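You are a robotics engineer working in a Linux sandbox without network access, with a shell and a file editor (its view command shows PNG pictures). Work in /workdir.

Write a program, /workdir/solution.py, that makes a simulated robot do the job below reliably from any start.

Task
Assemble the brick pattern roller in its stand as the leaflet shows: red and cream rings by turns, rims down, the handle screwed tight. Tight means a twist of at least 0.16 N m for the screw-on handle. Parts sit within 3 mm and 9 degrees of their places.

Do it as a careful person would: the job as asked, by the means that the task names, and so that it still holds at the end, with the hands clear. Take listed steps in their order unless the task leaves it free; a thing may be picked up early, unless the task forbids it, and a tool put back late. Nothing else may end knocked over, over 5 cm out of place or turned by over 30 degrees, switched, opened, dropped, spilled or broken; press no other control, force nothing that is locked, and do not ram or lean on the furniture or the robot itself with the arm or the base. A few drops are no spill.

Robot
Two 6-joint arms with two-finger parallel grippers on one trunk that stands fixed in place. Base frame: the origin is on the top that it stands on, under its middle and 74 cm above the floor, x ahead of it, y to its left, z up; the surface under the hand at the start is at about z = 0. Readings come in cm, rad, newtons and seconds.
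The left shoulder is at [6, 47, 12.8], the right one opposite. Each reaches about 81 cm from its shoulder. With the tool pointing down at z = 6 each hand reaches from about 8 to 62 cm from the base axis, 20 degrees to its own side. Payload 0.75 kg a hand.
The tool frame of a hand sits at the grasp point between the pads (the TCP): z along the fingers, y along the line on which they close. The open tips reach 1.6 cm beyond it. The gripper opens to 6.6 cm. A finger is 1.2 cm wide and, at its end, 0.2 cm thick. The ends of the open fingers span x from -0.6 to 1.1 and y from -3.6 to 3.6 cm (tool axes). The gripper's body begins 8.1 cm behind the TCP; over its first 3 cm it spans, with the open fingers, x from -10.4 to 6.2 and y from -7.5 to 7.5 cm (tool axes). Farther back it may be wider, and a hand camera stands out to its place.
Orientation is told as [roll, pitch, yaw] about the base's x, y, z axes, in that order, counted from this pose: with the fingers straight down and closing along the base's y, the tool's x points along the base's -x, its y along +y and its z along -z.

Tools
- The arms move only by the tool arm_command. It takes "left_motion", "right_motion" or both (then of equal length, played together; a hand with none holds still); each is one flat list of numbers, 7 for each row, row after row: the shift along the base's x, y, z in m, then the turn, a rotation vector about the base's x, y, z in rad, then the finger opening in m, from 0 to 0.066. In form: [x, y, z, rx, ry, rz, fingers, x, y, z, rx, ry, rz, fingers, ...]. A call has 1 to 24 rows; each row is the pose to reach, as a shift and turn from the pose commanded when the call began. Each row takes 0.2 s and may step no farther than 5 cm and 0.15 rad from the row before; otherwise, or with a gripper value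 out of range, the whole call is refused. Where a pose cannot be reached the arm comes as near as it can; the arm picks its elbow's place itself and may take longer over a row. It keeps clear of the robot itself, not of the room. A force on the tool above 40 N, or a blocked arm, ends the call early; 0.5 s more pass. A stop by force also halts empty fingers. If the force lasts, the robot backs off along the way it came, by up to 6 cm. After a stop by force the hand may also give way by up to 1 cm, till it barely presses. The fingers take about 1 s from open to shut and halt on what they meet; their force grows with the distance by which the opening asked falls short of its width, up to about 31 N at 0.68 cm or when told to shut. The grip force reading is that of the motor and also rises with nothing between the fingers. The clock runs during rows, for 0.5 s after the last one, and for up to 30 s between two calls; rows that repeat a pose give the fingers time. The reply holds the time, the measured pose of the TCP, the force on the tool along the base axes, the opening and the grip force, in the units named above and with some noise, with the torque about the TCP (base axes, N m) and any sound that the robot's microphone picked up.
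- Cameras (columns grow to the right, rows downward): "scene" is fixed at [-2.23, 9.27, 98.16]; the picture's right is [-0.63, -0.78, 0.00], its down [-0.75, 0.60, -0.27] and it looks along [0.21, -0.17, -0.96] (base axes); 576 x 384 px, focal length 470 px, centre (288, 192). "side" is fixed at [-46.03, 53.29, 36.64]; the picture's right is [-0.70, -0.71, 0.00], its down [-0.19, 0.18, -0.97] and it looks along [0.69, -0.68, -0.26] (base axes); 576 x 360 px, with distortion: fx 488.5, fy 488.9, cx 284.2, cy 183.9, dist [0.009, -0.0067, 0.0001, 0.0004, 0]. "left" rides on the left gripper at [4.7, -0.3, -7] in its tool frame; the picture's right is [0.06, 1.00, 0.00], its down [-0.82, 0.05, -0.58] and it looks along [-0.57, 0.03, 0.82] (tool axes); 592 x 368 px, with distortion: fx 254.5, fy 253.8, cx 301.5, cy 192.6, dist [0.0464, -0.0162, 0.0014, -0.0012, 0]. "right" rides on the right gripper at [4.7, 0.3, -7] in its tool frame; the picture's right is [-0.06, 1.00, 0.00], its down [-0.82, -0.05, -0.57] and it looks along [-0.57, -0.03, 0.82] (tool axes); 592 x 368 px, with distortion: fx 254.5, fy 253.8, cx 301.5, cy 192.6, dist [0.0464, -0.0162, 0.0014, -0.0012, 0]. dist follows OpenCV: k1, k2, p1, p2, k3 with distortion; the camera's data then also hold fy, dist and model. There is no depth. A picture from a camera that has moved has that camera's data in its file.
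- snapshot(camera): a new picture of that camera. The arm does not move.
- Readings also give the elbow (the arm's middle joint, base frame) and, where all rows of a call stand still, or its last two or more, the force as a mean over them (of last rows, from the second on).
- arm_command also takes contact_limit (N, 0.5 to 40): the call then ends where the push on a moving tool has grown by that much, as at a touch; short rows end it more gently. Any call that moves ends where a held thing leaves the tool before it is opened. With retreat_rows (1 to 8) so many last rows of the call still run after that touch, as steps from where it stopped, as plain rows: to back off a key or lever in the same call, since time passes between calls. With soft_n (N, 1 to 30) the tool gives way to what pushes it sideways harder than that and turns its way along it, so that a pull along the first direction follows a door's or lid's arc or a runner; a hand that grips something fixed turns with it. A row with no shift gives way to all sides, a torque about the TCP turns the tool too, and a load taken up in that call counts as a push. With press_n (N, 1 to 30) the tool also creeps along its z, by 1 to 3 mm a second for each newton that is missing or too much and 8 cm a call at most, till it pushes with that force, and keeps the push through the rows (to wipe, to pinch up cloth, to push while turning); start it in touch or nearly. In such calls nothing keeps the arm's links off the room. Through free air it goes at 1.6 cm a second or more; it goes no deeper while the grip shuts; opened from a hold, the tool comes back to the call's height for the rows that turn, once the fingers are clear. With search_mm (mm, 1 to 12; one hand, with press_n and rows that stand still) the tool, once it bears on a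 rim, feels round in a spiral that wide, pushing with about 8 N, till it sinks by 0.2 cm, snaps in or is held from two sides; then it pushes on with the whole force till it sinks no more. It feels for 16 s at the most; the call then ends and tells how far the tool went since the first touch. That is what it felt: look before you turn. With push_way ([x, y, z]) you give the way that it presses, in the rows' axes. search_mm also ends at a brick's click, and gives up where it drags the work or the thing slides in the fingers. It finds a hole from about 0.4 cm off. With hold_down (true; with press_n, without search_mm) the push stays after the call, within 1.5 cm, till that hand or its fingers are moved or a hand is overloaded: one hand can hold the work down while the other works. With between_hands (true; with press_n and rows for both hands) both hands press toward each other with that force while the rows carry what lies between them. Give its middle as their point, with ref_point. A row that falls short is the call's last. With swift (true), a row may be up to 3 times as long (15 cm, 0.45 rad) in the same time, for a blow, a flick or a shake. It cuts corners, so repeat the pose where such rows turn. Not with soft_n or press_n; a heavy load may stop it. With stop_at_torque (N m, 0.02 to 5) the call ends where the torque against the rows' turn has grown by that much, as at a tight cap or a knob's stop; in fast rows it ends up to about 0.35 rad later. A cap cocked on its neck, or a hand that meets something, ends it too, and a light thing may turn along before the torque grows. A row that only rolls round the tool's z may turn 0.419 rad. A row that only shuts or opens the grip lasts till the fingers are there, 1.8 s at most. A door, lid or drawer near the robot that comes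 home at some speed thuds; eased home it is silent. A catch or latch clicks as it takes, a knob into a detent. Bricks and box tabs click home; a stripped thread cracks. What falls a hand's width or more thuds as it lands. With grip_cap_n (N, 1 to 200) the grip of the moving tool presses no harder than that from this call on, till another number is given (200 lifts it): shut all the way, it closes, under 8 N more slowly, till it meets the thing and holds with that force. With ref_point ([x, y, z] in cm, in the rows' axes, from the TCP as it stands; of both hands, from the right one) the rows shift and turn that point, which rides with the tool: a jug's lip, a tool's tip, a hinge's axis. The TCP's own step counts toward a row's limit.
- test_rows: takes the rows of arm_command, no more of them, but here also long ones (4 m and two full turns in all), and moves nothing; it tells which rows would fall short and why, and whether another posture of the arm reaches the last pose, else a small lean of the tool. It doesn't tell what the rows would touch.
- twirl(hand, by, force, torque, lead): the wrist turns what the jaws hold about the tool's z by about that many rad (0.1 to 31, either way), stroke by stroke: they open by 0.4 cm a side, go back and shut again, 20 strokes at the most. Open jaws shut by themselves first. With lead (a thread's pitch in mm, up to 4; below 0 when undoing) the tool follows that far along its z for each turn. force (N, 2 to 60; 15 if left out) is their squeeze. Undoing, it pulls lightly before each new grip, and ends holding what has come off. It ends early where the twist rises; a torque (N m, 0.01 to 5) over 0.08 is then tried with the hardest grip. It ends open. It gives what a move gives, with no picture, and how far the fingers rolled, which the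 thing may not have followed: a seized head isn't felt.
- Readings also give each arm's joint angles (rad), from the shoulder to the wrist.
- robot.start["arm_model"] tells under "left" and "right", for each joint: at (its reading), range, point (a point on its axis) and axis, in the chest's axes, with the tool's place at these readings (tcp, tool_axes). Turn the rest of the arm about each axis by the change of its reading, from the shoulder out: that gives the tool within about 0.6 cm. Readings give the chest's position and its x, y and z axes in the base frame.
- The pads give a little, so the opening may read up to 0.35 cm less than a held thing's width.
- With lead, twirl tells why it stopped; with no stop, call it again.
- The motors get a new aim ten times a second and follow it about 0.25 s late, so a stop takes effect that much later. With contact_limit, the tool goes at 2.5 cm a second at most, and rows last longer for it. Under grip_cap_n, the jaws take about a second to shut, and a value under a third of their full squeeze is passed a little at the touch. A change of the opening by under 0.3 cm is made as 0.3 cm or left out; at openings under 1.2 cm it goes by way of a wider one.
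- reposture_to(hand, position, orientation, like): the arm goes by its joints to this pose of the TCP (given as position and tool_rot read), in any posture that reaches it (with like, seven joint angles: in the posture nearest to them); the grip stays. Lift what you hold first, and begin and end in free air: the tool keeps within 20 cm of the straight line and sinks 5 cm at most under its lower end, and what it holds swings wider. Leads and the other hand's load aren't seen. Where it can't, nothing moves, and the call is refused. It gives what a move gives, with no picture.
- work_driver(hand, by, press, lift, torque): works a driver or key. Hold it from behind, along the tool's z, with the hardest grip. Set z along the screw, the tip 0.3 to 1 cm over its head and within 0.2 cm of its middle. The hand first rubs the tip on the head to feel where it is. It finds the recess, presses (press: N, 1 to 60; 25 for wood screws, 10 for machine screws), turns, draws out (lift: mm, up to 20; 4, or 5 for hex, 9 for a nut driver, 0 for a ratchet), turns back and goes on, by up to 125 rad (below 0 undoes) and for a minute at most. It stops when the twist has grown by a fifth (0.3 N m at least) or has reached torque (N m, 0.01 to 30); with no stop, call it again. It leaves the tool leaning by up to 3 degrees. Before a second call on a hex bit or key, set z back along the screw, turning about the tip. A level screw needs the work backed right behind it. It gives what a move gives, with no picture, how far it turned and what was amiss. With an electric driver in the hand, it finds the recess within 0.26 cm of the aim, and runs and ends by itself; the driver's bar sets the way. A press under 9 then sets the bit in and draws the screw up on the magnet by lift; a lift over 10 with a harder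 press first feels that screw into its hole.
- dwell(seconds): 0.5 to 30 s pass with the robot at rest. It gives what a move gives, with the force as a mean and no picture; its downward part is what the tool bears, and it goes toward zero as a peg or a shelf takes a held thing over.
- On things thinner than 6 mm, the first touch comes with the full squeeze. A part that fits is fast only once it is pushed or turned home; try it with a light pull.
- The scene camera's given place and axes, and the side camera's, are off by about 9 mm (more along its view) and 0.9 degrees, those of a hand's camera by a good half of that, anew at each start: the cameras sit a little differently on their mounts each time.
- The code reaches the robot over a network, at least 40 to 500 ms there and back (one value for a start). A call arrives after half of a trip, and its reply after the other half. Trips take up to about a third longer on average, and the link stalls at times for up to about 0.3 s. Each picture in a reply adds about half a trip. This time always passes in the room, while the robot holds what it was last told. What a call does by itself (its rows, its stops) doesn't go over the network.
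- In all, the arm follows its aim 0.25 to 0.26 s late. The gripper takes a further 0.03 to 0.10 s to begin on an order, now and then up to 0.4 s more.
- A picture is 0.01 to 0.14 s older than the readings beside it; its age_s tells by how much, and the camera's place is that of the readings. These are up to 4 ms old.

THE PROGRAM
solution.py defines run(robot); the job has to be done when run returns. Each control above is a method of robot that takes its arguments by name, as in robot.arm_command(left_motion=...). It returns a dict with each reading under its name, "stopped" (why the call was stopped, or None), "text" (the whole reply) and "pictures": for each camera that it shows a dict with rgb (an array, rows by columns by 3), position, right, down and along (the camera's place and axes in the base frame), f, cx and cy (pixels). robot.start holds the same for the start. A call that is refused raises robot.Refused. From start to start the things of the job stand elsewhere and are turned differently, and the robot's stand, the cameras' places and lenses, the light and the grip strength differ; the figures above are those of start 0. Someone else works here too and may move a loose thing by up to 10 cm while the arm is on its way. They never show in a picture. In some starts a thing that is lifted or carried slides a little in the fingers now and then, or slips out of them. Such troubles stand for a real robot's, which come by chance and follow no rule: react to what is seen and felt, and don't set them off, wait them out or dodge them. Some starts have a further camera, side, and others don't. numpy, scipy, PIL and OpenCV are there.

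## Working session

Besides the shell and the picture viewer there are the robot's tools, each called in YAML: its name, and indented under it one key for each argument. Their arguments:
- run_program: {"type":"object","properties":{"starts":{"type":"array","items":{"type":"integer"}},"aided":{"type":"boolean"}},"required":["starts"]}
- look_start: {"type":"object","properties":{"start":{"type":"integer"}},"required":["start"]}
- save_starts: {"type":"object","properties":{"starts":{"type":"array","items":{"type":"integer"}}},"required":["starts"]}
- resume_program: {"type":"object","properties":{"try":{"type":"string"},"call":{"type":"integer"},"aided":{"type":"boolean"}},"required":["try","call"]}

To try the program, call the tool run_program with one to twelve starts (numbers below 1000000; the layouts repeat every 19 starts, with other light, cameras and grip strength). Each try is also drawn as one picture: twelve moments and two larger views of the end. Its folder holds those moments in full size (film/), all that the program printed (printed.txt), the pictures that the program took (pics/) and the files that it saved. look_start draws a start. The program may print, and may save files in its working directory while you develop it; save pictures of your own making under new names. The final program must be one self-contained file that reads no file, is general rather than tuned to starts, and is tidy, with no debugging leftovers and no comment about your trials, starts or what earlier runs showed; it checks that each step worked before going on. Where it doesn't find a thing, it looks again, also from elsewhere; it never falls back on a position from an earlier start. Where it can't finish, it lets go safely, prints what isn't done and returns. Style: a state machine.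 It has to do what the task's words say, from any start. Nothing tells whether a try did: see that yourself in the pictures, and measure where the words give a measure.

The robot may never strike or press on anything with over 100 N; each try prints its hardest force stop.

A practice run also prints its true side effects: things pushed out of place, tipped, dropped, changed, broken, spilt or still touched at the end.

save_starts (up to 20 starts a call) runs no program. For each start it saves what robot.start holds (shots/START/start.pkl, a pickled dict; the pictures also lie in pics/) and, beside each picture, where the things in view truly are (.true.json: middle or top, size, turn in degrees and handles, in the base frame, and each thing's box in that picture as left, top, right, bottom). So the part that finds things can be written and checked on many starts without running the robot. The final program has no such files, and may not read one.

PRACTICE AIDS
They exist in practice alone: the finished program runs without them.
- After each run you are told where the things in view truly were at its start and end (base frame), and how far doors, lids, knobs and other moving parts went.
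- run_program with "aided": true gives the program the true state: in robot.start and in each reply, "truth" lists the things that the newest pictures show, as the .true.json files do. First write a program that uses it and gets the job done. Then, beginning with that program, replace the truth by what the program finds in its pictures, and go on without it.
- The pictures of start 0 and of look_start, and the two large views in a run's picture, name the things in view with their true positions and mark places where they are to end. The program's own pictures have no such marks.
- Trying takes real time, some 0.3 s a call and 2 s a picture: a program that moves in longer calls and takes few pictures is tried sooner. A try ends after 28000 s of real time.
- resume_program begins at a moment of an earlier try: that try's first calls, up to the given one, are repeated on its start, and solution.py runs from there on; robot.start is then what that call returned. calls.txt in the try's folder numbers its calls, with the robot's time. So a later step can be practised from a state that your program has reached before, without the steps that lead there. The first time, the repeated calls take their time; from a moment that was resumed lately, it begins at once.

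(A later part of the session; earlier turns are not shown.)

```bash
cd /workdir && cat src/world.py src/survey.py
```

```text
from arm import *

MAST = Shape([(ROUND, [(0, 0), (5.5, 0), (5.5, 60), (0, 60)])], 5)
SHOULDER_BASE = Shape([(ROUND, [(0, 0), (11.5, 0), (11.5, 2), (8, 2), (8, 17), (0, 17)])], 5)
WALL_BEHIND_LEAFLET = 20.0
# The room's corner on the left, from midway between the boards: the wall's y, and a space that is kept clear.
WALL_ON_THE_LEFT = 71.0
CORNER, CORNER_AT = Shape([(ROUND, [(0, 0), (10, 0), (10, 15), (0, 15)])], 5), np.array([29, 60, 0])
PARKED = np.array([0.25, -0.75, 2.0, 0.0, 1.5, 0.25])

# A way for an arm: how much room it lacks (cm, 0 or less), whether it will do, and its postures.
Way = namedtuple("Way", "margin passable postures")


class Thing:
    def __init__(self, kind, pose):
        self.kind, self.pose, self.shape = kind, pose, kind.shape


def peaks(poses, scores, count, distance):
    """The best few poses that lie a distance apart from each other."""
    scores, found = scores.copy(), []
    while len(found) < count and len(scores) and scores.max() > 0.1:
        found.append(poses[scores.argmax()])
        scores[apart(poses, found[-1]) < distance] = 0
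    return found


def places(region, step, heights, yaws):
    """Upright poses all over a region (x from, x to, y from, y to)."""
    return upright(*combinations(np.arange(*region[:2], step), np.arange(*region[2:], step), heights, yaws))


class World:
    """What is known of the things on the table, and how much room they leave for the arms."""

    def __init__(self, arms):
        self.arms, self.things = arms, []

    def all(self, *kinds):
        return [thing for thing in self.things if thing.kind in kinds]

    def one(self, kind):
        return next(iter(self.all(kind)), None)

    @property
    def middle(self):
        """The point midway between the boards; till they are found, a cautious guess."""
        return np.mean([board.pose[:3, 3] for board in self.all(BOARD)] or [(20, -10, 0)], 0)

    def screens(self, but):
        """The shapes and poses of the other things near one, which may hide it."""
        return [(t.shape, t.pose) for t in self.things
                if t is not but and t.kind is not BOARD and apart(t.pose, but.pose) < 14 + t.kind.radius]

    def ground(self, points):
        """Height of the flat surface (table, board or the stand's plate) under points."""
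        height = np.zeros(points.shape[:-1])
        for thing in self.all(BOARD, STAND):
            top = thing.shape.solids[0][3] + 0.02
            local = carry(inv(thing.pose), points.reshape(-1, 3)) * (1, 1, 0) + (0, 0, top / 2)
            height[(thing.shape.distance(local) < 0).reshape(height.shape)] = top
        return height

    def distance(self, points, ignore=()):
        """How far points are from the table, the walls, the robot's fixed parts and the things."""
        flat, middle = points.reshape(-1, 3), self.middle
        result = np.minimum(flat[:, 2], middle[1] + WALL_ON_THE_LEFT - flat[:, 1])
        solids = [(t.shape, t.pose) for t in self.things if t not in ignore] + [(MAST, np.eye(4)), (CORNER, frame(middle + CORNER_AT))]
        solids += [(SHOULDER_BASE, frame(arm.chain.shoulder * (1, 1, 0))) for arm in self.arms]
        for shape, pose in solids:
            local = carry(inv(pose), flat)
            near = np.all((local > shape.low - 7) & (local < shape.high + 7), axis=1)
            result[near] = np.minimum(result[near], shape.distance(local[near]))
        for leaflet in self.all(LEAFLET):
            depth = carry(LEAFLET_ON_TABLE @ inv(leaflet.pose), flat)[:, 0]
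            result = np.minimum(result, WALL_BEHIND_LEAFLET - depth)
        return result.reshape(points.shape[:-1])

    def gaps(self, arm, postures, opening, ignore=(), other=None, floor=0.0):
        """The room round each of an arm's spheres. other: postures of the other arm, if not its present one."""
        middles, radii = arm.spheres(postures, opening)
        room = np.minimum(self.distance(middles, ignore + (arm.load,)), middles[..., 2] - floor)
        elbow = arm.chain.links(postures)[0]
        for share in (0.3, 0.55):
            upper = arm.chain.shoulder + share * (elbow - arm.chain.shoulder)
            room[..., :-4] = np.minimum(room, norm(middles - upper[..., None, :]) - 6)[..., :-4]
        mate = self.mate(arm)
        for posture in [mate.posture] if other is None else other:
            for middle, radius in zip(*mate.spheres(posture, OPEN)):
                if radius > 0.5:
                    room = np.minimum(room, norm(middles - middle) - radius - 1.5)
        return room - radii

    def mate(self, arm):
        return self.arms[1 - self.arms.index(arm)]

    def rate(self, arm, poses, opening, **surroundings):
        """For tool poses: the postures that reach them, and what speaks against them (inf: won't do)."""
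        postures, reach = arm.chain.solve(poses)
        slack, bend = arm.chain.slack(postures - arm.offsets), postures[..., 4]
        able = (slack > 0) & (reach > 0.7)
        cost = np.where(able, ramp(slack, 0.15, 0) + 2 * (ramp(slack, 0.04, 0) + ramp(reach, 3, 0.7) + ramp(bend, 0.6, 0.2))
                        + 0.3 * np.abs(postures[..., 3]) + 0.1 * np.abs(postures[..., 5]), np.inf)
        for posture in arm.shunned:
            cost += ramp(np.abs(postures - posture).max(-1), 0.45, 0.15)
        if able.any():
            gaps = self.gaps(arm, postures[able], opening, **surroundings)
            cost[able] += np.where(gaps.min(-1) > 0, (ramp(gaps, 1.5, 0) ** 2).sum(-1), np.inf)
        return postures, cost

    def viewpoint(self, arm, target, wish, round_by=0.0, **surroundings):
        """A posture in which the arm's camera looks at a point, near to a wish for the hand's lean sideways,
        lean forward, roll (rad) and distance (cm). round_by takes the hand round the point, away from the trunk.
        None if there is no such posture."""
        change = np.array(combinations((-0.5, -0.25, 0, 0.25, 0.5), (-0.4, -0.2, 0, 0.2, 0.4, 0.6),
                                       (-1.0, -0.5, 0, 0.5, 1.0), (-3, 0, 4, 8, 14)))
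        side, lean, roll, distance = change + np.array(wish)[:, None]
        heading = np.arctan2(*(target - arm.chain.shoulder)[1::-1]) - round_by * np.sign(arm.chain.shoulder[1])
        axes = about_z(heading) @ about(0, side) @ about_y(-lean) @ about_z(roll) @ DOWNWARD
        sight = arm.mount[:3, 3] + distance[:, None] * (arm.mount[:3, :3] @ unit((0, -0.22, 1)))
        postures, cost = self.rate(arm, frame(target - (axes @ sight[..., None])[..., 0], axes), OPEN, **surroundings)
        cost += ((change.T / (0.25, 0.25, 0.5, 5)) ** 2).sum(1)
        return postures[cost.argmin()] if np.isfinite(cost.min()) else None

    def way(self, arm, start, goal, floor):
        """The lowest way between two postures that is clear, or else the least cramped one."""
        best = None
        for height in (0, 8, 12, 16, 20, 25, 30, 36):
            ends = []
            for end in (start, goal):
                tool = arm.chain.tool(end)
                ends.append([end] + (arm.line(raised(tool, height - tool[2, 3]), end) if height > tool[2, 3] + 1 else []))
            path = np.vstack([ends[0], np.linspace(ends[0][-1], ends[1][-1], 30), ends[1][::-1]])
            room, slack = self.room(arm, path, floor), arm.chain.slack(path - arm.offsets)
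            margin = (room - np.minimum(2.5, np.minimum(room[0], room[-1]) - 0.2)).min()
            margin = min(margin, 30 * (slack.min() - min(0, slack[0], slack[-1]) + 0.02), 0)
            if best is None or margin > best.margin + 0.05:
                best = Way(margin, margin == 0 or room.min() > -0.3, ends[0][1:] + ends[1][::-1])
            if margin == 0:
                break
        log('travel', arm.side, 'height', height, 'margin %.2f' % best.margin, best.passable, goal)  # DEV
        return best

    def travel(self, arm, goal, floor=0.0):
        """Take the arm, with what it holds, to a posture: directly or, if that is cramped, by way of its parking place."""
        legs = [self.way(arm, arm.posture, goal, floor)]
        if legs[0].margin < -0.5:
            detour = [self.way(arm, arm.posture, PARKED, floor), self.way(arm, PARKED, goal, floor)]
            legs = detour if min(leg.margin for leg in detour) > legs[0].margin + 0.5 else legs
        done = all(leg.passable for leg in legs)
        for leg in legs:
            done = done and arm.follow(leg.postures)
            arm.leads = LEADS.copy()
        arm.shunned += [goal] * (not done)
        return done

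    def room(self, arm, postures, floor):
        """The room round each sphere of an arm and of its load."""
        room = self.gaps(arm, postures, arm.width, floor=floor)
        if arm.load is None:
            return room
        kind = arm.load.kind
        core = np.outer(np.linspace(0, kind.height, 8), UP)
        return np.hstack([room, self.distance(carry(arm.chain.tool(postures) @ arm.hold, core), (arm.load,)) - kind.radius])
from world import *

WORK_AREA = (-7, 58, -46, 46)
LOOKING_FLOOR = 16.5
FLAT = (1.0, 1.0, 0.3, 0.02, 0.02, 0.15)


class Calibration:
    """Finds the arms' joint offsets and camera mounts from pictures of the fingers, the boards and the stand."""

    def __init__(self, world):
        self.arms, self.marks, self.sightings = world.arms, world.all(BOARD, STAND), []
        self.mounts, self.places = [arm.mount for arm in self.arms], np.array([t.pose for t in self.marks])
        arm_spread = [0.03, 0.015, 0.015, 0.07, 0.04, 0.07, 0.5, 0.5, 0.7, 0.012, 0.012, 0.012]
        self.spread = np.array(2 * arm_spread + len(self.marks) * [3, 3, 0.08, 0.002, 0.002, 0.1])
        self.values = np.zeros(len(self.spread))

    def run(self, views):
        """Calibrate from views (arm, joint readings, picture), whose pictures get their true poses. False if
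        they show too little."""
        for arm in self.arms:
            if not self.find_fingers(arm, [picture for owner, _, picture in views if owner is arm]):
                return False
        self.solve()
        for view in views:
            self.sight(*view, roughly=True)
            self.solve()
        for _ in range(2):
            del self.sightings[len(self.arms):]
            seen = [self.sight(*view) for view in views]
            self.solve()
        for arm, reading, picture in views:
            picture.pose = arm.chain.tool(reading + arm.offsets) @ arm.mount
        log('calibration', seen, np.round(self.errors, 1), self.values)  # DEV
        return all(sum(count for count, view in zip(seen, views) if view[0] is arm) >= 6 for arm in self.arms)

    def note(self, arm, reading, mark, seen, information, play):
        """Keep the pose of a mark (-1: the fingers) as the camera saw it; play is the camera's own (cm, rad)."""
        to_mark = adjoint(inv(seen))
        scatter = np.linalg.inv(information) + to_mark @ np.diag(np.repeat(play, 3) ** 2) @ to_mark.T
        self.sightings.append((self.arms.index(arm), reading, mark, seen, np.linalg.cholesky(np.linalg.inv(scatter)).T))

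    def find_fingers(self, arm, pictures):
        """The fingers are what stays dark in all of a camera's pictures."""
        if len(pictures) < 4:
            return False
        light = np.median([picture.tone.mean(2) for picture in pictures], 0)
        grey = 255 * ramp(light / np.median(light[:len(light) // 3]), 0.55, 0.85)
        silhouette, fingers = Picture(dict(pictures[0].data, rgb=np.dstack(3 * [grey]))), Fingers(arm.width)
        for picture in pictures + [silhouette]:
            picture.pose = arm.mount
        found = []
        for _ in range(4):
            guess = fingers.pattern.polish([silhouette], np.eye(4), (0.6, 0.6, 0.9, 0.003, 0.003, 0.003),
                                           (0.5, 0.4, 0.3, 0.2, 0.15, 0.12), 600)[0]
            found.append(fit([silhouette], fingers, guess, (0.3, 0.3, 0.3, 0.02, 0.02, 0.02)))
        tool, support, information = fit(pictures, fingers, max(found, key=lambda item: item[1])[0],
                                         (0.5, 0.5, 0.5, 0.05, 0.05, 0.05), reaches=(3, 2, 2))
        log('fingers', arm.side, [round(f[1], 2) for f in found], round(support, 2), tool[:3, 3])  # DEV
        self.note(arm, arm.reading, -1, inv(arm.mount) @ tool, information, (0.01, 0.002))
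        for picture in pictures:
            for hull in fingers.hulls():
                picture.block(carry(tool, hull), 3)
        return support > 0.55

    def sight(self, arm, reading, picture, roughly=False):
        """Note the marks that a picture shows, and tell how many they are."""
        picture.pose, before = arm.chain.tool(reading + arm.offsets) @ arm.mount, len(self.sightings)
        spread = np.repeat((0.4, 0.012), 3)
        if roughly:
            align(picture, self.marks, (1.2, 1.2, 1.0, 0.05, 0.05, 0.06))
        for index, mark in enumerate(self.marks):
            pose, support, information = fit([picture], mark.shape, mark.pose, spread, reaches=(8, 6, 4, 3, 2, 2))
            if support > 0.45:
                self.note(arm, reading, index, inv(picture.pose) @ pose, information - np.diag(0.98 / spread ** 2), (0.1, 0.003))
        return len(self.sightings) - before

    def solve(self):
        sides, readings, marks, seen, weights = (np.array(column) for column in zip(*self.sightings))

        def misfits(values):
            tools, mounts = np.zeros_like(seen), np.zeros_like(seen)
            for k, arm in enumerate(self.arms):
                own = values[12 * k:12 * k + 12]
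                tools[sides == k] = arm.chain.tool(readings[sides == k] + own[:6])
                mounts[sides == k] = nudge(self.mounts[k], own[6:])
            poses = np.where((marks < 0)[:, None, None], tools, nudge(self.places, values[24:].reshape(-1, 6))[marks])
            errors = (weights @ step_between(seen, inv(tools @ mounts) @ poses)[..., None])[..., 0]
            size = (errors ** 2).sum(1, keepdims=True) / 16 + 1e-9
            return np.r_[(errors * np.sqrt(np.log1p(size) / size)).ravel(), values / self.spread]

        result = least_squares(misfits, self.values, x_scale=self.spread, ftol=1e-4, max_nfev=30)
        self.values = result.x
        self.errors = norm(result.fun[:-len(self.values)].reshape(-1, 6))  # DEV
        for k, arm in enumerate(self.arms):
            arm.offsets, arm.mount = self.values[12 * k:12 * k + 6], nudge(self.mounts[k], self.values[12 * k + 6:12 * k + 12])
        for mark, pose in zip(self.marks, nudge(self.places, self.values[24:].reshape(-1, 6))):
            mark.pose = pose


def align(picture, marks, spread):
    """Correct a picture's pose so that the marks lie where it shows them."""
    pattern = Pattern(*[mark.kind.pattern.placed(inv(picture.pose) @ mark.pose) for mark in marks])
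    tries = [pattern.polish([picture], picture.pose, spread, (2.5, 2, 1.5, 1.1, 0.8, 0.6, 0.4, 0.3), 500) for _ in range(2)]
    moved = max(tries, key=lambda found: found[1])[0]
    picture.pose = picture.pose @ inv(moved) @ picture.pose


def lying(heading, tilt=QUARTER + 0.09, height=1.75):
    """The pose of the axle or the handle when it lies or leans, with the middle of its wood over the origin."""
    return frame(height * UP, about_z(heading) @ about_y(tilt)) @ frame(-2.5 * UP)


def resting(kind):
    """The ways in which a loose part may be at rest over the origin, each as a list of poses."""
    ways = [[np.eye(4)]]
    if kind not in WASHERS:
        ways.append([lying(heading) for heading in np.arange(32) * np.pi / 16])
    if kind is AXLE:
        ways.append([lying(heading, tilt, 2.5) for tilt in (0.55, 0.7, 0.85, 1.0) for heading in np.arange(-3, 4) * 0.15])
    return ways


def nearest(pictures, thing, count=4):
    """The few pictures that show a thing best; none in which it is far off or mostly hidden."""
    points = carry(thing.pose, thing.shape.points[::5])
    shown = [p.free[p.index(p.project(carry(inv(p.pose), points)))].mean() / apart(p.pose, thing.pose) for p in pictures]
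    return [pictures[k] for k in np.argsort(shown)[::-1][:count] if shown[k] > 0.018]


def rim_up(picture, ring):
    """Whether a near picture shows a ring with its rim on top."""
    usual, turned = (best_fit([picture], shape, ring.pose, np.repeat((0.3, 0.05), 3))[1] for shape in (ring.kind.shape, RIM_UP))
    log('rim', ring.kind.name, np.array([usual, turned]))  # DEV
    return turned > usual


class Survey:
    """Finds the things in pictures."""

    def __init__(self, world):
        self.world = world

    def search(self, pictures, kind, poses, gap, count, spread, others=()):
        """The likeliest poses of a kind among many, refined, as (merit, pose), best first."""
        found = []
        for pose in peaks(poses, kind.pattern.score(pictures, poses, gap), count, max(2.5, 0.5 * kind.radius)):
            pose, score = kind.pattern.polish(pictures, pose, spread, gap * np.array([1, 0.7, 0.5, 0.4]), 150)
            found.append((score, pose))
        return sorted(found, key=lambda item: -item[0])

    def plates(self, pictures, kind, count, taken=()):
        """Up to count boards or stands that the pictures show, apart from some things already taken."""
        step, yaws = (2.0, np.arange(18) * 0.175) if kind is BOARD else (1.5, np.arange(6) * 0.262)
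        found, things = [], []
        for score, pose in self.search(pictures, kind, places(WORK_AREA, step, [0], yaws), 0.8 * step, 5, (1, 1, 0, 0, 0, 0.1)):
            pose, support, _ = fit(pictures, kind.shape, pose, (1, 1, 0.01, 0.001, 0.001, 0.1))
            found.append((score + support, pose))
        log(kind.name, [(round(m, 2), p[:2, 3]) for m, p in found])  # DEV
        for merit, pose in sorted(found, key=lambda item: -item[0]):
            if merit > 0.6 and all(apart(pose, t.pose) > 12 for t in things + list(taken)):
                things.append(Thing(kind, pose))
        return things[:count]

    def furniture(self, pictures):
        """Start the world anew with both boards, the stand and the leaflet. False if one is missing."""
        boards = self.plates(pictures, BOARD, 2)
        things = boards + self.plates(pictures, STAND, 1, boards)
        if len(things) < 3:
            return False
        self.world.things = things + self.world.all(LEAFLET)
        return self.leaflet(pictures)

    def leaflet(self, pictures):
        beyond = max(t.pose[0, 3] for t in self.world.all(BOARD)) + 8
        poses = places((beyond, beyond + 30, -35, 35), 1.0, [0], np.arange(-5, 6) * 0.05) @ LEAFLET_ON_TABLE
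        found = []
        for score, pose in self.search(pictures, LEAFLET, poses, 1.1, 4, (0.7, 0.5, 0.3, 0.01, 0.02, 0.01)):
            pose, support, _ = fit(pictures, LEAFLET.shape, pose, (1, 0.5, 0.5, 0.02, 0.03, 0.02))
            found.append((score + support + LEAFLET.pattern.score(pictures, pose[None], 3.0)[0], pose))
        log('leaflet', [(round(m, 2), p[:3, 3]) for m, p in found])  # DEV
        if found:
            self.world.things = [t for t in self.world.things if t.kind is not LEAFLET]
            self.world.things.append(Thing(LEAFLET, max(found, key=lambda item: item[0])[1]))
        return bool(found)

    def holder(self, pictures):
        """Find the block that is fixed on one of the boards."""
        poses = [board.pose @ upright(0, 0, 0, turn) @ HOLDER_ON_BOARD for board in self.world.all(BOARD) for turn in (0, np.pi)]
        fits = [fit(pictures, HOLDER.shape, pose, (0.2, 0.2, 0.1, 0.005, 0.005, 0.02)) for pose in poses]
        log('holder', [round(f[1], 2) for f in fits])  # DEV
        self.world.things = [t for t in self.world.things if t.kind is not HOLDER]
        self.world.things.append(Thing(HOLDER, max(fits, key=lambda found: found[1])[0]))

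    def coloured(self, pictures, kind, poses):
        """Those of the poses at which the pictures mostly have the colour of a kind, and no known thing is."""
        inner, vote = carry(poses, [(1.5, 0, kind.height) if kind in WASHERS else (0, 0, 3.0)])[:, 0], 0
        for picture in pictures:
            at = picture.index(picture.project(carry(inv(picture.pose), inner)))
            vote = vote + picture.free[at] * (picture.suits(at, int(kind.pattern.rows[0, 8])) - 0.35)
        middles = carry(poses[vote > 0], [(0, 0, kind.height / 2 + 0.3)])[:, 0]
        return poses[vote > 0][self.world.distance(middles, tuple(self.world.all(BOARD))) > 0]

    def refine(self, pictures, thing, spread, tries=8):
        """Fit a part, whatever its turn about its axis. Gives how well the pictures bear it out (0 to 2)."""
        others = self.world.screens(thing)
        pose = best_fit(pictures, thing.shape, thing.pose, np.r_[spread, 0.3], others, tries)[0]
        turned = [fit(pictures, thing.shape, pose @ upright(0, 0, 0, turn), (0.1, 0.1, 0.1, 0.02, 0.02, 0.2), others, (3, 2, 2))
                  for turn in np.arange(-3, 3) * QUARTER / 6]
        pose = max(turned, key=lambda found: found[1])[0]
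        turn = upright(0, 0, 0, yaw_of(inv(thing.pose) @ pose))
        thing.pose, support, _ = fit(pictures, thing.shape, thing.pose @ turn, np.r_[np.full(3, max(spread[:3])), spread[3:], 0.5],
                                     others, (3, 2, 2), pose)
        thing.support = support  # DEV
        return thing.kind.merit(support, pictures, thing.pose, others)

    def confirm(self, picture, thing):
        """Fit a part in a near picture, where it is thought to be or else round there. Gives the merit."""
        guess, found = thing.pose, []
        for spread, tries in (((0.3, 0.3, 0.3, 0.04, 0.04), 8), ((0.7, 0.7, 0.5, 0.08, 0.08), 36)):
            thing.pose = guess
            found.append((self.refine([picture], thing, spread, tries), thing.pose))
            if found[-1][0] > 1.25:
                break
        merit, thing.pose = max(found, key=lambda item: item[0])
        return merit

    def guesses(self, pictures, kind, count):
        """Rough poses in which the pictures may show parts of a kind."""
        spots = places(WORK_AREA, 0.8, [0], [0])
        spots[:, 2, 3] = self.world.ground(spots[:, :3, 3])
        poses = [holder.pose @ frame(HOLDER_FLOOR * UP) for holder in self.world.all(HOLDER) if kind is AXLE]
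        for way in resting(kind):
            likely = np.vstack([self.coloured(pictures, kind, spots @ pose) for pose in way])
            poses += [pose for _, pose in self.search(pictures, kind, likely, 0.7, count, (0.4, 0.4, 0.4, 0.08, 0.08, 0))]
        return poses

    def candidates(self, pictures, kind, count):
        """Likely parts of a kind, each with its merit. That is less for one that isn't upright, seems to hang in
        the air or to be sunk in, or shows in one picture only."""
        spread, tries = ((0.3, 0.3, 0.3, 0.12, 0.12), 6) if kind in WASHERS else ((0.5, 0.5, 1.0, 0.12, 0.12), 14)
        for thing in (Thing(kind, pose) for pose in self.guesses(pictures, kind, count + 3)):
            best = nearest(pictures, thing)
            if best:
                merit, points = self.refine(best, thing, spread, tries), carry(thing.pose, thing.shape.points)
                gap = abs((points[:, 2] - self.world.ground(points)).min())
                thing.raw = merit, gap, len(best)  # DEV
                yield merit - 0.2 * ramp(tilt_of(thing.pose), 0.1, 0.3) - 0.3 * ramp(gap, 0.4, 1.2) - 0.15 * (len(best) == 1), thing

    def vacant(self, thing):
        """Whether no known part is where a thing is."""
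        core = carry(thing.pose, np.outer(np.linspace(0.2, 0.8, 5) * thing.kind.height, UP))
        return all(t.shape.distance(carry(inv(t.pose), core)).min() > 0.3 for t in self.world.all(AXLE, HANDLE, *WASHERS))

    def parts(self, pictures, kinds):
        """Add to the world the parts of the listed kinds that the pictures show. Gives the missing kinds."""
        found = [item for kind in dict.fromkeys(kinds) for item in self.candidates(pictures, kind, kinds.count(kind))]
        self.found = found  # DEV
        missing = list(kinds)
        for merit, thing in sorted(found, key=lambda item: -item[0] - 0.2 * (item[1].kind is AXLE)):
            ok = 0  # DEV
            if thing.kind in missing and merit > 0.8 and self.vacant(thing):
                missing.remove(thing.kind)
                self.world.things.append(thing)
                ok = 1  # DEV
            if merit > 0.7: log('  part', '*' * ok, thing.kind.name, '%.2f %.2f' % (merit, thing.support), np.round(thing.pose[:3, 3], 1), round(np.degrees(tilt_of(thing.pose))))  # DEV
        return missing
```

```bash
cd /workdir && cat src/planner.py; sed -n 1,260p src/job.py
```

```text
from survey import *

APPROACH = 6.0
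LIFT = 4.5

# A way to take a part: the hand, its kind of hold, the part's pose in the tool's frame, and the posture to start from.
Plan = namedtuple("Plan", "cost arm grasp hold posture part")


class Holds:
    """The ways to hold a kind of part: its poses in the tool's frame, and what speaks against each.

    The hand comes from above, turned about the part's axis and leaning about the line on which the fingers
    close (camera side down); it meets the axis at a height on the part, depth cm behind the fingertips. A
    square part is best taken by its flats. For a round one, the height is that of the fingertips' lower corners.
    """

    def __init__(self, width, turns, leans, heights, depth, best_lean, square=True):
        turn, lean, height = combinations(np.arange(turns) * 2 * np.pi / turns, np.radians(leans), heights)
        self.width, self.opening, self.square = width, min(OPEN, width + 2.4), square
        self.costs = np.abs(lean - np.radians(best_lean)) * 3 + 0.3 * np.abs(height - heights[0])
        if square:
            self.costs += 5 * np.abs(np.sin(2 * turn))
        else:
            height = height + 0.49 * np.abs(np.sin(lean)) + depth * np.cos(lean)
        self.poses = frame(TIP - depth * UP) @ inv(frame(np.outer(height, UP), about_z(turn) @ about_y(-lean) @ DOWNWARD))

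    def fits(self, width, hold):
        """Whether the fingers' opening is that of the part in a hold, or turned flat from it."""
        across = np.abs(hold[1, :2]).sum() if self.square else 1
        return self.width - 0.45 < width < self.width * across + 0.25


HOLDS = {kind: Holds(2 * kind.radius, 24, np.arange(-20, 51, 10), [0.15], 0.35, 20, square=False) for kind in WASHERS}
HOLDS[AXLE] = Holds(1.4, 16, np.arange(-90, 91, 5), [8.0, 9.5, 11.0], 0.8, 20)
HOLDS[HANDLE] = Holds(2.2, 4, np.arange(-100, 101, 5), [3.6], 1.3, 10)
SHIFTING_HOLDS = {**HOLDS, AXLE: Holds(2.15, 16, np.r_[-130:-50:10, 60:140:10], [3.2], 0.8, 90)}
TURNING_HOLDS = Holds(2.2, 1, np.arange(-50, 51, 5), [3.8], 1.3, 0)


class Planner:
    """Chooses hands, holds and postures."""

    def __init__(self, world):
        self.world = world

    def along(self, arm, tools, opening, ignore=(), other=PARKED):
        """For tool poses [station, way]: the postures, and the cost of going through each way's stations."""
        postures, costs = self.world.rate(arm, tools, opening, ignore=ignore, other=[other])
        jumps = np.abs(np.diff(postures, axis=0)).max((0, 2), initial=0)
        return postures, np.where(jumps < 1.5, costs.mean(0) + costs.max(0), np.inf)

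    def taking(self, arm, thing, grasp, other=PARKED):
        """Postures and costs for coming up to a part, taking it and lifting it."""
        tools = thing.pose @ inv(grasp.poses)
        stations = np.array([tools @ frame(-APPROACH * UP), tools, raised(tools, LIFT)])
        postures, costs = self.along(arm, stations, grasp.opening, other=other)
        return postures, costs + grasp.costs

    def putting(self, arm, thing, grasp, holds, routes):
        """Postures [station, route, hold] and costs [route, hold] for taking a part along routes [station, route]."""
        tools = routes[:, :, None] @ inv(holds)
        postures, costs = self.along(arm, tools.reshape(len(routes), -1, 4, 4), grasp.opening, (thing,))
        return postures.reshape(*tools.shape[:3], 6), costs.reshape(tools.shape[1:3])

    def transfer(self, thing, grasp, routes=None):
        """The best way to take a part, so that it can go along one of the routes if some are given."""
        plans = []
        for arm in self.world.arms:
            postures, costs = self.taking(arm, thing, grasp)
            able = np.isfinite(costs)
            if able.any() and routes is not None:
                costs[able] += self.putting(arm, thing, grasp, grasp.poses[able], routes)[1].min(0)
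            plans.append(Plan(costs.min(), arm, grasp, grasp.poses[costs.argmin()], postures[0, costs.argmin()], thing))
        return min(plans, key=lambda plan: plan.cost)

    def route(self, arm, routes):
        """The costs of the routes for the part that an arm holds, and the postures [station, route] on them."""
        postures, costs = self.putting(arm, arm.load, arm.grasp, arm.hold[None], routes)
        return costs[:, 0], postures[:, :, 0]

    def passing(self, giver):
        """The best way to pass a ring to the other hand, which takes it from its far side: that hand's plan, and
        the giver's posture."""
        ring, grasp, taker, options = giver.load, giver.grasp, self.world.mate(giver), []
        x, y, z, turn = combinations((24, 30), (-10, 0, 10), (22, 28), np.arange(12) * np.pi / 6)
        poses = frame(np.column_stack([x, y, z]), about(0, np.copysign(QUARTER, taker.chain.shoulder[1])) @ about_z(turn))
        prices, offers = self.route(giver, poses[None])
        for k in np.argsort(prices)[:24]:
            postures, costs = self.taking(taker, Thing(ring.kind, poses[k] @ OVERTURNED), grasp, offers[0, k])
            best = costs.argmin()
            options.append((Plan(prices[k] + costs[best], taker, grasp, grasp.poses[best], postures[0, best], ring), offers[0, k]))
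        return min(options, key=lambda option: option[0].cost)

    def spots(self, thing):
        """Routes [station, route] down to the free, level places where a part can be laid down."""
        kind, world = thing.kind, self.world
        region = (10, world.one(LEAFLET).pose[0, 3] - 5, world.middle[1] - 36, world.middle[1] + 42)
        poses = places(region, 4.0, [0], np.arange(12) * np.pi / 6)
        if kind is AXLE or (kind is HANDLE and tilt_of(thing.pose) > 1):
            poses = np.vstack([poses @ lying(0) @ upright(0, 0, 0, turn) for turn in np.arange(16) * QUARTER / 4])
        core = carry(poses, np.outer(np.linspace(0, kind.height, 4), UP))
        ground = world.ground(core[:, :, None] + (kind.radius + 1) * np.r_[np.eye(3)[:2], -np.eye(3)[:2]]).reshape(len(poses), -1)
        poses[:, 2, 3] += ground[:, 0] + 0.15
        room = np.min([t.shape.distance(carry(inv(t.pose), core.reshape(-1, 3) + UP)).reshape(len(poses), -1).min(1)
                       for t in world.things if t is not thing and t.kind is not BOARD], 0)
        poses = poses[(np.ptp(ground, axis=1) < 0.1) & (room > kind.radius + 3)]
        return np.array([raised(poses, LIFT + 2), poses])

    def strokes(self, handle):
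        """The best way to turn the handle: a plan, the handle's yaw at which a stroke ends, and a stroke's length."""
        grasp, ends, options = TURNING_HOLDS, np.arange(24) * np.pi / 12, []
        for arm, length in itertools.product(self.world.arms, (QUARTER, 2 * QUARTER)):
            stations = [(0, turn) for turn in np.arange(0, length + 0.01, QUARTER / 3)] + [(APPROACH, length)]
            routes = np.array([raised(upright(*handle.pose[:3, 3], ends + turn), height) for height, turn in stations])
            postures, costs = self.putting(arm, handle, grasp, grasp.poses, routes)
            costs += 2 * grasp.costs + np.pi / length
            route, hold = np.unravel_index(costs.argmin(), costs.shape)
            plan = Plan(costs.min(), arm, grasp, grasp.poses[hold], postures[-1, route, hold], handle)
            options.append((plan, ends[route], length))
        return min(options, key=lambda option: option[0].cost)
from planner import *

STEPS = [AXLE, DISC] + 3 * [RED_RING, CREAM_RING] + [DISC, HANDLE]
PATIENCE = 10         # setbacks allowed for one part
DEAR = 12             # a plan that costs more is too cramped: the part is first laid down elsewhere
LOOSE = np.array((0.4, 0.4, 0.4, 0.02, 0.02, 0.03))
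UNSEEN = np.array((0.35, 0.35, 0.15, 0.03, 0.03, 0.06))    # doubt about the held part's place beside the work (cm, rad),
SEEN = np.array((0.12, 0.12, 0.12, 0.015, 0.015, 0.025))   # before and after a look at them both
OUTLIER = 20          # the chi square beyond which a sight is left out
SEATED = 0.35         # a part that is seen higher above its seat than this is not on it (cm)
ROUND_BY = 1.1        # how far round the work the free hand goes for a second view (rad)
THREAD = 0.55         # how high above its seat the handle rests on the stud (cm)
FIRST_TURN = 0.8      # how far it is turned before the hand first lets go (rad)
PULL = 0.7            # how far it is then lifted to see that it holds (cm)
TIGHT = 0.30          # twist to reach (N m): the 0.16 asked for, and a margin for the wrist's friction
MOST_TURNS = 9        # the thread has about six
PUSH = 0.35           # how far below the handle the hand aims while it turns it (cm)

# Where a hand looks on its tour: the share of the way from its board to the stand, cm farther ahead,
# and the hand's lean sideways, lean forward, roll and distance.
TOUR = [(0.2, 0, (0, 0, 0, 30)), (0.2, 0, (0.35, -0.2, 0.9, 27)), (-0.4, 16, (0, 0, 0, 30)), (0.0, 14, (0, -0.1, 0, 30)),
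        (0.7, 14, (0, 0, 0, 30)), (0.5, 0, (-0.35, 0.1, -0.9, 29)), (0.9, 0, (0, 0.4, 0, 30)), (0.9, 0, (0.3, 0, -0.7, 27)),
        (0.6, 0, (-0.3, -0.2, 0.6, 27))]


def fuse(sights):
    """The best step from several measured ones with their information, leaving out one that is far from the
    rest. Gives it with its doubt sideways (cm), and whether all agree."""
    options = []
    for left_out in range(-1, len(sights)):
        rest = [sight for k, sight in enumerate(sights) if k != left_out]
        scatter = np.linalg.inv(sum(information for _, information in rest) + 0.01 * np.eye(6))
        best = scatter @ sum((information @ step for step, information in rest), np.zeros(6))
        misfit = sum((step - best) @ information @ (step - best) for step, information in rest)
        options.append((misfit + OUTLIER * (left_out >= 0), best, np.sqrt(np.trace(scatter[:2, :2])), left_out < 0))
    log('  misfits', np.array([option[0] for option in options]))  # DEV
    return min(options, key=lambda option: option[0])[1:]


class Job:
    """The state machine. Each state is a method that returns the name of the next state."""

    def __init__(self, robot):
        self.link = Link(robot)
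        self.arms = [Arm(self.link, "left"), Arm(self.link, "right")]
        self.world = World(self.arms)
        self.survey, self.planner = Survey(self.world), Planner(self.world)
        self.done, self.released, self.threaded, self.tight, self.setbacks = 0, False, False, False, []
        self.arm, self.plan, self.shifting, self.part, self.turn = self.arms[0], None, False, None, 0.0
        self.roller = self.watched_from = self.scene_pose = self.aside = self.stroke_end = self.stroke = None

    def run(self, state="get_bearings"):
        while state:
            state = stunt(self, state); checkpoint(self, state)  # DEV
            try:
                state = getattr(self, state)()
            except (ArithmeticError, LookupError, ValueError) as error:
                log(_tb.format_exc().replace('\n', ' | '))  # DEV
                retry = "get_bearings" if self.scene_pose is None else "set_down" if self.arm.load else "look_round"
                state = "report" if state == "give_up" else self.trouble("a measurement failed (%s)" % error, retry)

    def trouble(self, what, state):
        """Note a setback, and name the state that deals with it."""
        arm = self.arm
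        if arm.load and not arm.holding:
            what = "the %s slipped out of the fingers" % arm.load.kind.name
            state = "check" if norm((arm.tool @ arm.hold - self.seat()[0])[:2, 3]) < 2 else "look_round"
            self.let_go()
        self.setbacks.append(what)
        arm.shunned.append(arm.posture)
        log('TROUBLE', what, '->', state)  # DEV
        return state if len(self.setbacks) <= PATIENCE else "give_up"

    # Looking round

    def park(self, arm):
        return np.abs(arm.posture - PARKED).max() < 0.15 or self.world.travel(arm, PARKED)

    def view(self, arm, target, wish, **options):
        """A list of the view (arm, joint readings, picture) of a point, if the arm gets there. After setbacks it
        looks from a little elsewhere each time."""
        wish = wish + CHANCE.normal(size=4) * (0.15, 0.15, 0.4, 1.5) * (len(self.setbacks) > 1)
        posture = self.world.viewpoint(arm, target, wish, floor=LOOKING_FLOOR)
        arm.opening = OPEN
        if posture is None or not self.world.travel(arm, posture, LOOKING_FLOOR):
            return []
        return [(arm, arm.reading, arm.picture(**options))]

    def tour(self, arm, **options):
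        board = min(self.world.all(BOARD), key=lambda t: norm(t.pose[:3, 3] - arm.chain.shoulder))
        ends = np.array([board.pose[:3, 3], self.world.one(STAND).pose[:3, 3]])
        views = sum((self.view(arm, (1 - share, share) @ ends + (ahead, 0, 0), wish, **options) for share, ahead, wish in TOUR), [])
        self.park(arm)
        return views

    def overview(self, finder):
        """Have the finder look at the scene camera's picture, and if that fails, also at pictures from the free
        hands. Gives the scene's picture if it succeeds."""
        for arm in (self.arm, self.world.mate(self.arm)):
            self.park(arm)
        scene = self.link.picture("scene")
        if self.scene_pose is not None:
            scene.pose = self.scene_pose
        if finder([scene]):
            return scene
        pictures = [scene]
        for arm in (arm for arm in self.arms if arm.load is None):
            for share in (0.4, 0.1):
                target = np.array([22, share * arm.chain.shoulder[1], 0])
                pictures += [picture for _, _, picture in self.view(arm, target, (0, 0, 0, 40))]
            self.park(arm)
        return scene if finder(pictures) else None

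    def get_bearings(self):
        """Find the furniture and calibrate the arms and the cameras on it."""
        for arm in self.arms if not self.setbacks else ():
            arm.slide(raised(arm.tool, 4))
            arm.swing(PARKED)
            arm.find_waist_limit()
        scene = self.overview(self.survey.furniture)
        if scene is None:
            return self.trouble("the boards or the stand are not to be seen", "get_bearings")
        views = [view for arm in self.arms for view in self.tour(arm, hide_fingers=False)]
        dump('survey', dict(start=self.link.robot.start))  # DEV
        if not Calibration(self.world).run(views):
            return self.trouble("the hands' cameras showed too little", "get_bearings")
        align(scene, self.world.all(BOARD, STAND), (1, 1, 1, 0.015, 0.015, 0.015))
        self.scene_pose = scene.pose
        return self.take_stock([picture for _, _, picture in views], scene)

    def look_round(self):
        """Find everything anew."""
        before, work = self.world.one(STAND).pose, self.work()[1:]
        scene = self.overview(self.survey.furniture)
        for thing in work:
            thing.pose = self.world.one(STAND).pose @ inv(before) @ thing.pose
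        self.world.things += [thing for thing in work if thing not in self.world.things]
        if scene is None:
            return self.trouble("the boards or the stand are not to be seen", "look_round")
        pictures = [picture for arm in self.arms for _, _, picture in self.tour(arm)]
        for thing in self.world.all(BOARD, STAND):
            pose = best_fit(nearest(pictures, thing) + [scene], thing.shape, thing.pose, np.array(FLAT), tries=4)[0]
            if thing.kind is STAND:
                self.move_work(pose)
            thing.pose = pose
        return self.take_stock(pictures, scene)

    def take_stock(self, pictures, scene):
        """Find the loose parts. For those that the tour didn't show, look where the scene camera suggests."""
        self.survey.leaflet(pictures + [scene])
        self.survey.holder(pictures)
        missing = self.survey.parts(pictures, STEPS[self.done + self.threaded:])
        for kind in dict.fromkeys(missing):
            for pose in self.survey.guesses([scene], kind, 2 + len(self.setbacks) // 2):
                if not self.survey.vacant(Thing(kind, pose)):
                    continue
                arm = min(self.arms, key=lambda arm: norm(pose[:3, 3] - arm.chain.shoulder))
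                self.park(self.world.mate(arm))
                for roll in (-0.5, 0.5):
                    pictures += [picture for _, _, picture in self.view(arm, pose[:3, 3], (0, 0, roll, 26))]
        missing = self.survey.parts(pictures, missing)
        compare(self)  # DEV
        return "check" if self.released and STEPS[self.done] in missing else "choose"

    def find_stand(self):
        """Find the stand anew, with the part still in the hand."""
        def finder(pictures):
            stands = self.survey.plates(pictures, STAND, 1, self.world.all(BOARD))
            for stand in stands:
                self.move_work(stand.pose)
            return bool(stands)

        return "carry" if self.overview(finder) else self.trouble("the stand is not to be seen", "find_stand")

    # The work

    def work(self):
        """The stand and what is mounted on it."""
        return [self.world.one(STAND)] + [self.roller] * bool(self.done) + [self.part] * self.threaded

    def move_work(self, pose):
        """Take note of a new pose of the stand."""
        shift = pose @ inv(self.world.one(STAND).pose)
        for thing in self.work():
            thing.pose = shift @ thing.pose

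    def seat(self):
        """The pose in which the next part is to sit, and how high above it the part is clear of the work."""
        if not self.done:
            return self.world.one(STAND).pose @ frame(SOCKET_FLOOR * UP), SOCKET_TOP - SOCKET_FLOOR
        height = COLLAR_TOP + sum(kind.height for kind in STEPS[1:self.done])
        return self.roller.pose @ frame(height * UP), AXLE.height - height

    def routes(self):
        """The poses [station, route] that the next part may go through: above the work, then seated, and for
        the handle a first turn."""
        (seat, clear), handle = self.seat(), STEPS[self.done] is HANDLE
        turns = np.arange(24) * np.pi / 12 if handle else np.arange(4) * QUARTER
        stations = [(clear + 3, 0), (0, 0)] + [(0, -FIRST_TURN)] * handle
        return np.array([seat @ upright(0, 0, height, turns + turn) for height, turn in stations])

    # Taking a part

    def choose(self):
        """Choose the next part, the hand for it and the hold."""
        if self.threaded:
            return "take_handle"
        kind = STEPS[self.done]
        parts = self.world.all(kind)
        plans = [self.planner.transfer(part, HOLDS[kind], self.routes()) for part in parts]
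        self.released, self.shifting = False, not any(plan.cost < (np.inf if self.setbacks else DEAR) for plan in plans)
        if self.shifting:
            plans = [self.planner.transfer(part, SHIFTING_HOLDS[kind]) for part in parts]
        if not any(np.isfinite(plan.cost) for plan in plans):
            return self.trouble("no %s is within sight and reach" % kind.name, "look_round")
        self.plan = min(plans, key=lambda plan: plan.cost)
        return "pick"

    def reach(self, plan):
        """Bring the open fingers round a part, looking at it twice on the way, and shut them. None if that
        worked, else the state to go on in."""
        arm, part = plan.arm, plan.part
        log('plan', part.kind.name, '%.1f' % plan.cost, arm.side, 'lean', round(np.degrees(np.arccos(-plan.hold[2, 2]))), part.pose[:3, 3], plan.posture)  # DEV
        self.arm, self.part, arm.grasp, arm.opening = arm, part, plan.grasp, plan.grasp.opening
        mate = self.world.mate(arm)
        if not ((mate.load or self.park(mate)) and self.world.travel(arm, plan.posture)):
            return self.trouble("the way to the %s is blocked" % part.kind.name, "look_round")
        for back in (2.5, 0):
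            before, picture = part.pose, arm.picture()
            merit = self.survey.confirm(picture, part)
            log('look', part.kind.name, '%.2f %.2f' % (merit, part.support), step_between(before, part.pose))  # DEV
            show('pick', picture, (part.shape, part.pose, self.world.screens(part))); compare(self, [part])  # DEV
            lost = merit < (0.7 if mate.load else 0.9)    # held out by the other hand, it is in its own shade
            if lost or abs(step_between(before, part.pose)[5]) > 0.25:
                arm.back_off(2.5 - back)
                return self.trouble("the %s is not as it was seen" % part.kind.name, "look_round" if lost else "choose")
            goal = part.pose @ inv(plan.hold) @ frame(-back * UP)
            if not arm.settle(goal, 0.3, goal @ frame(-UP)):
                arm.back_off(APPROACH - back)
                return self.trouble("the fingers did not get round the " + part.kind.name, "choose")
        log('at grasp', step_between(part.pose @ inv(plan.hold), arm.tool))  # DEV
        arm.grip(0)
        log('gripped', arm.width)  # DEV
        if not plan.grasp.fits(arm.width, plan.hold):
            arm.grip(plan.grasp.opening)
            arm.back_off(APPROACH)
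            return self.trouble("the fingers missed the %s" % part.kind.name, "look_round")
        arm.hold = inv(arm.tool) @ part.pose
        return None

    def pick(self):
        failure = self.reach(self.plan)
        if failure:
            return failure
        arm, part, (seat, clear) = self.arm, self.part, self.seat()
        offset, arm.load = (inv(seat) @ part.pose)[:3, 3], part
        arm.slide(raised(arm.tool, max(LIFT, (clear + 1.5 - offset[2]) * (norm(offset[:2]) < 2))))
        return "inspect"

    def inspect(self):
```

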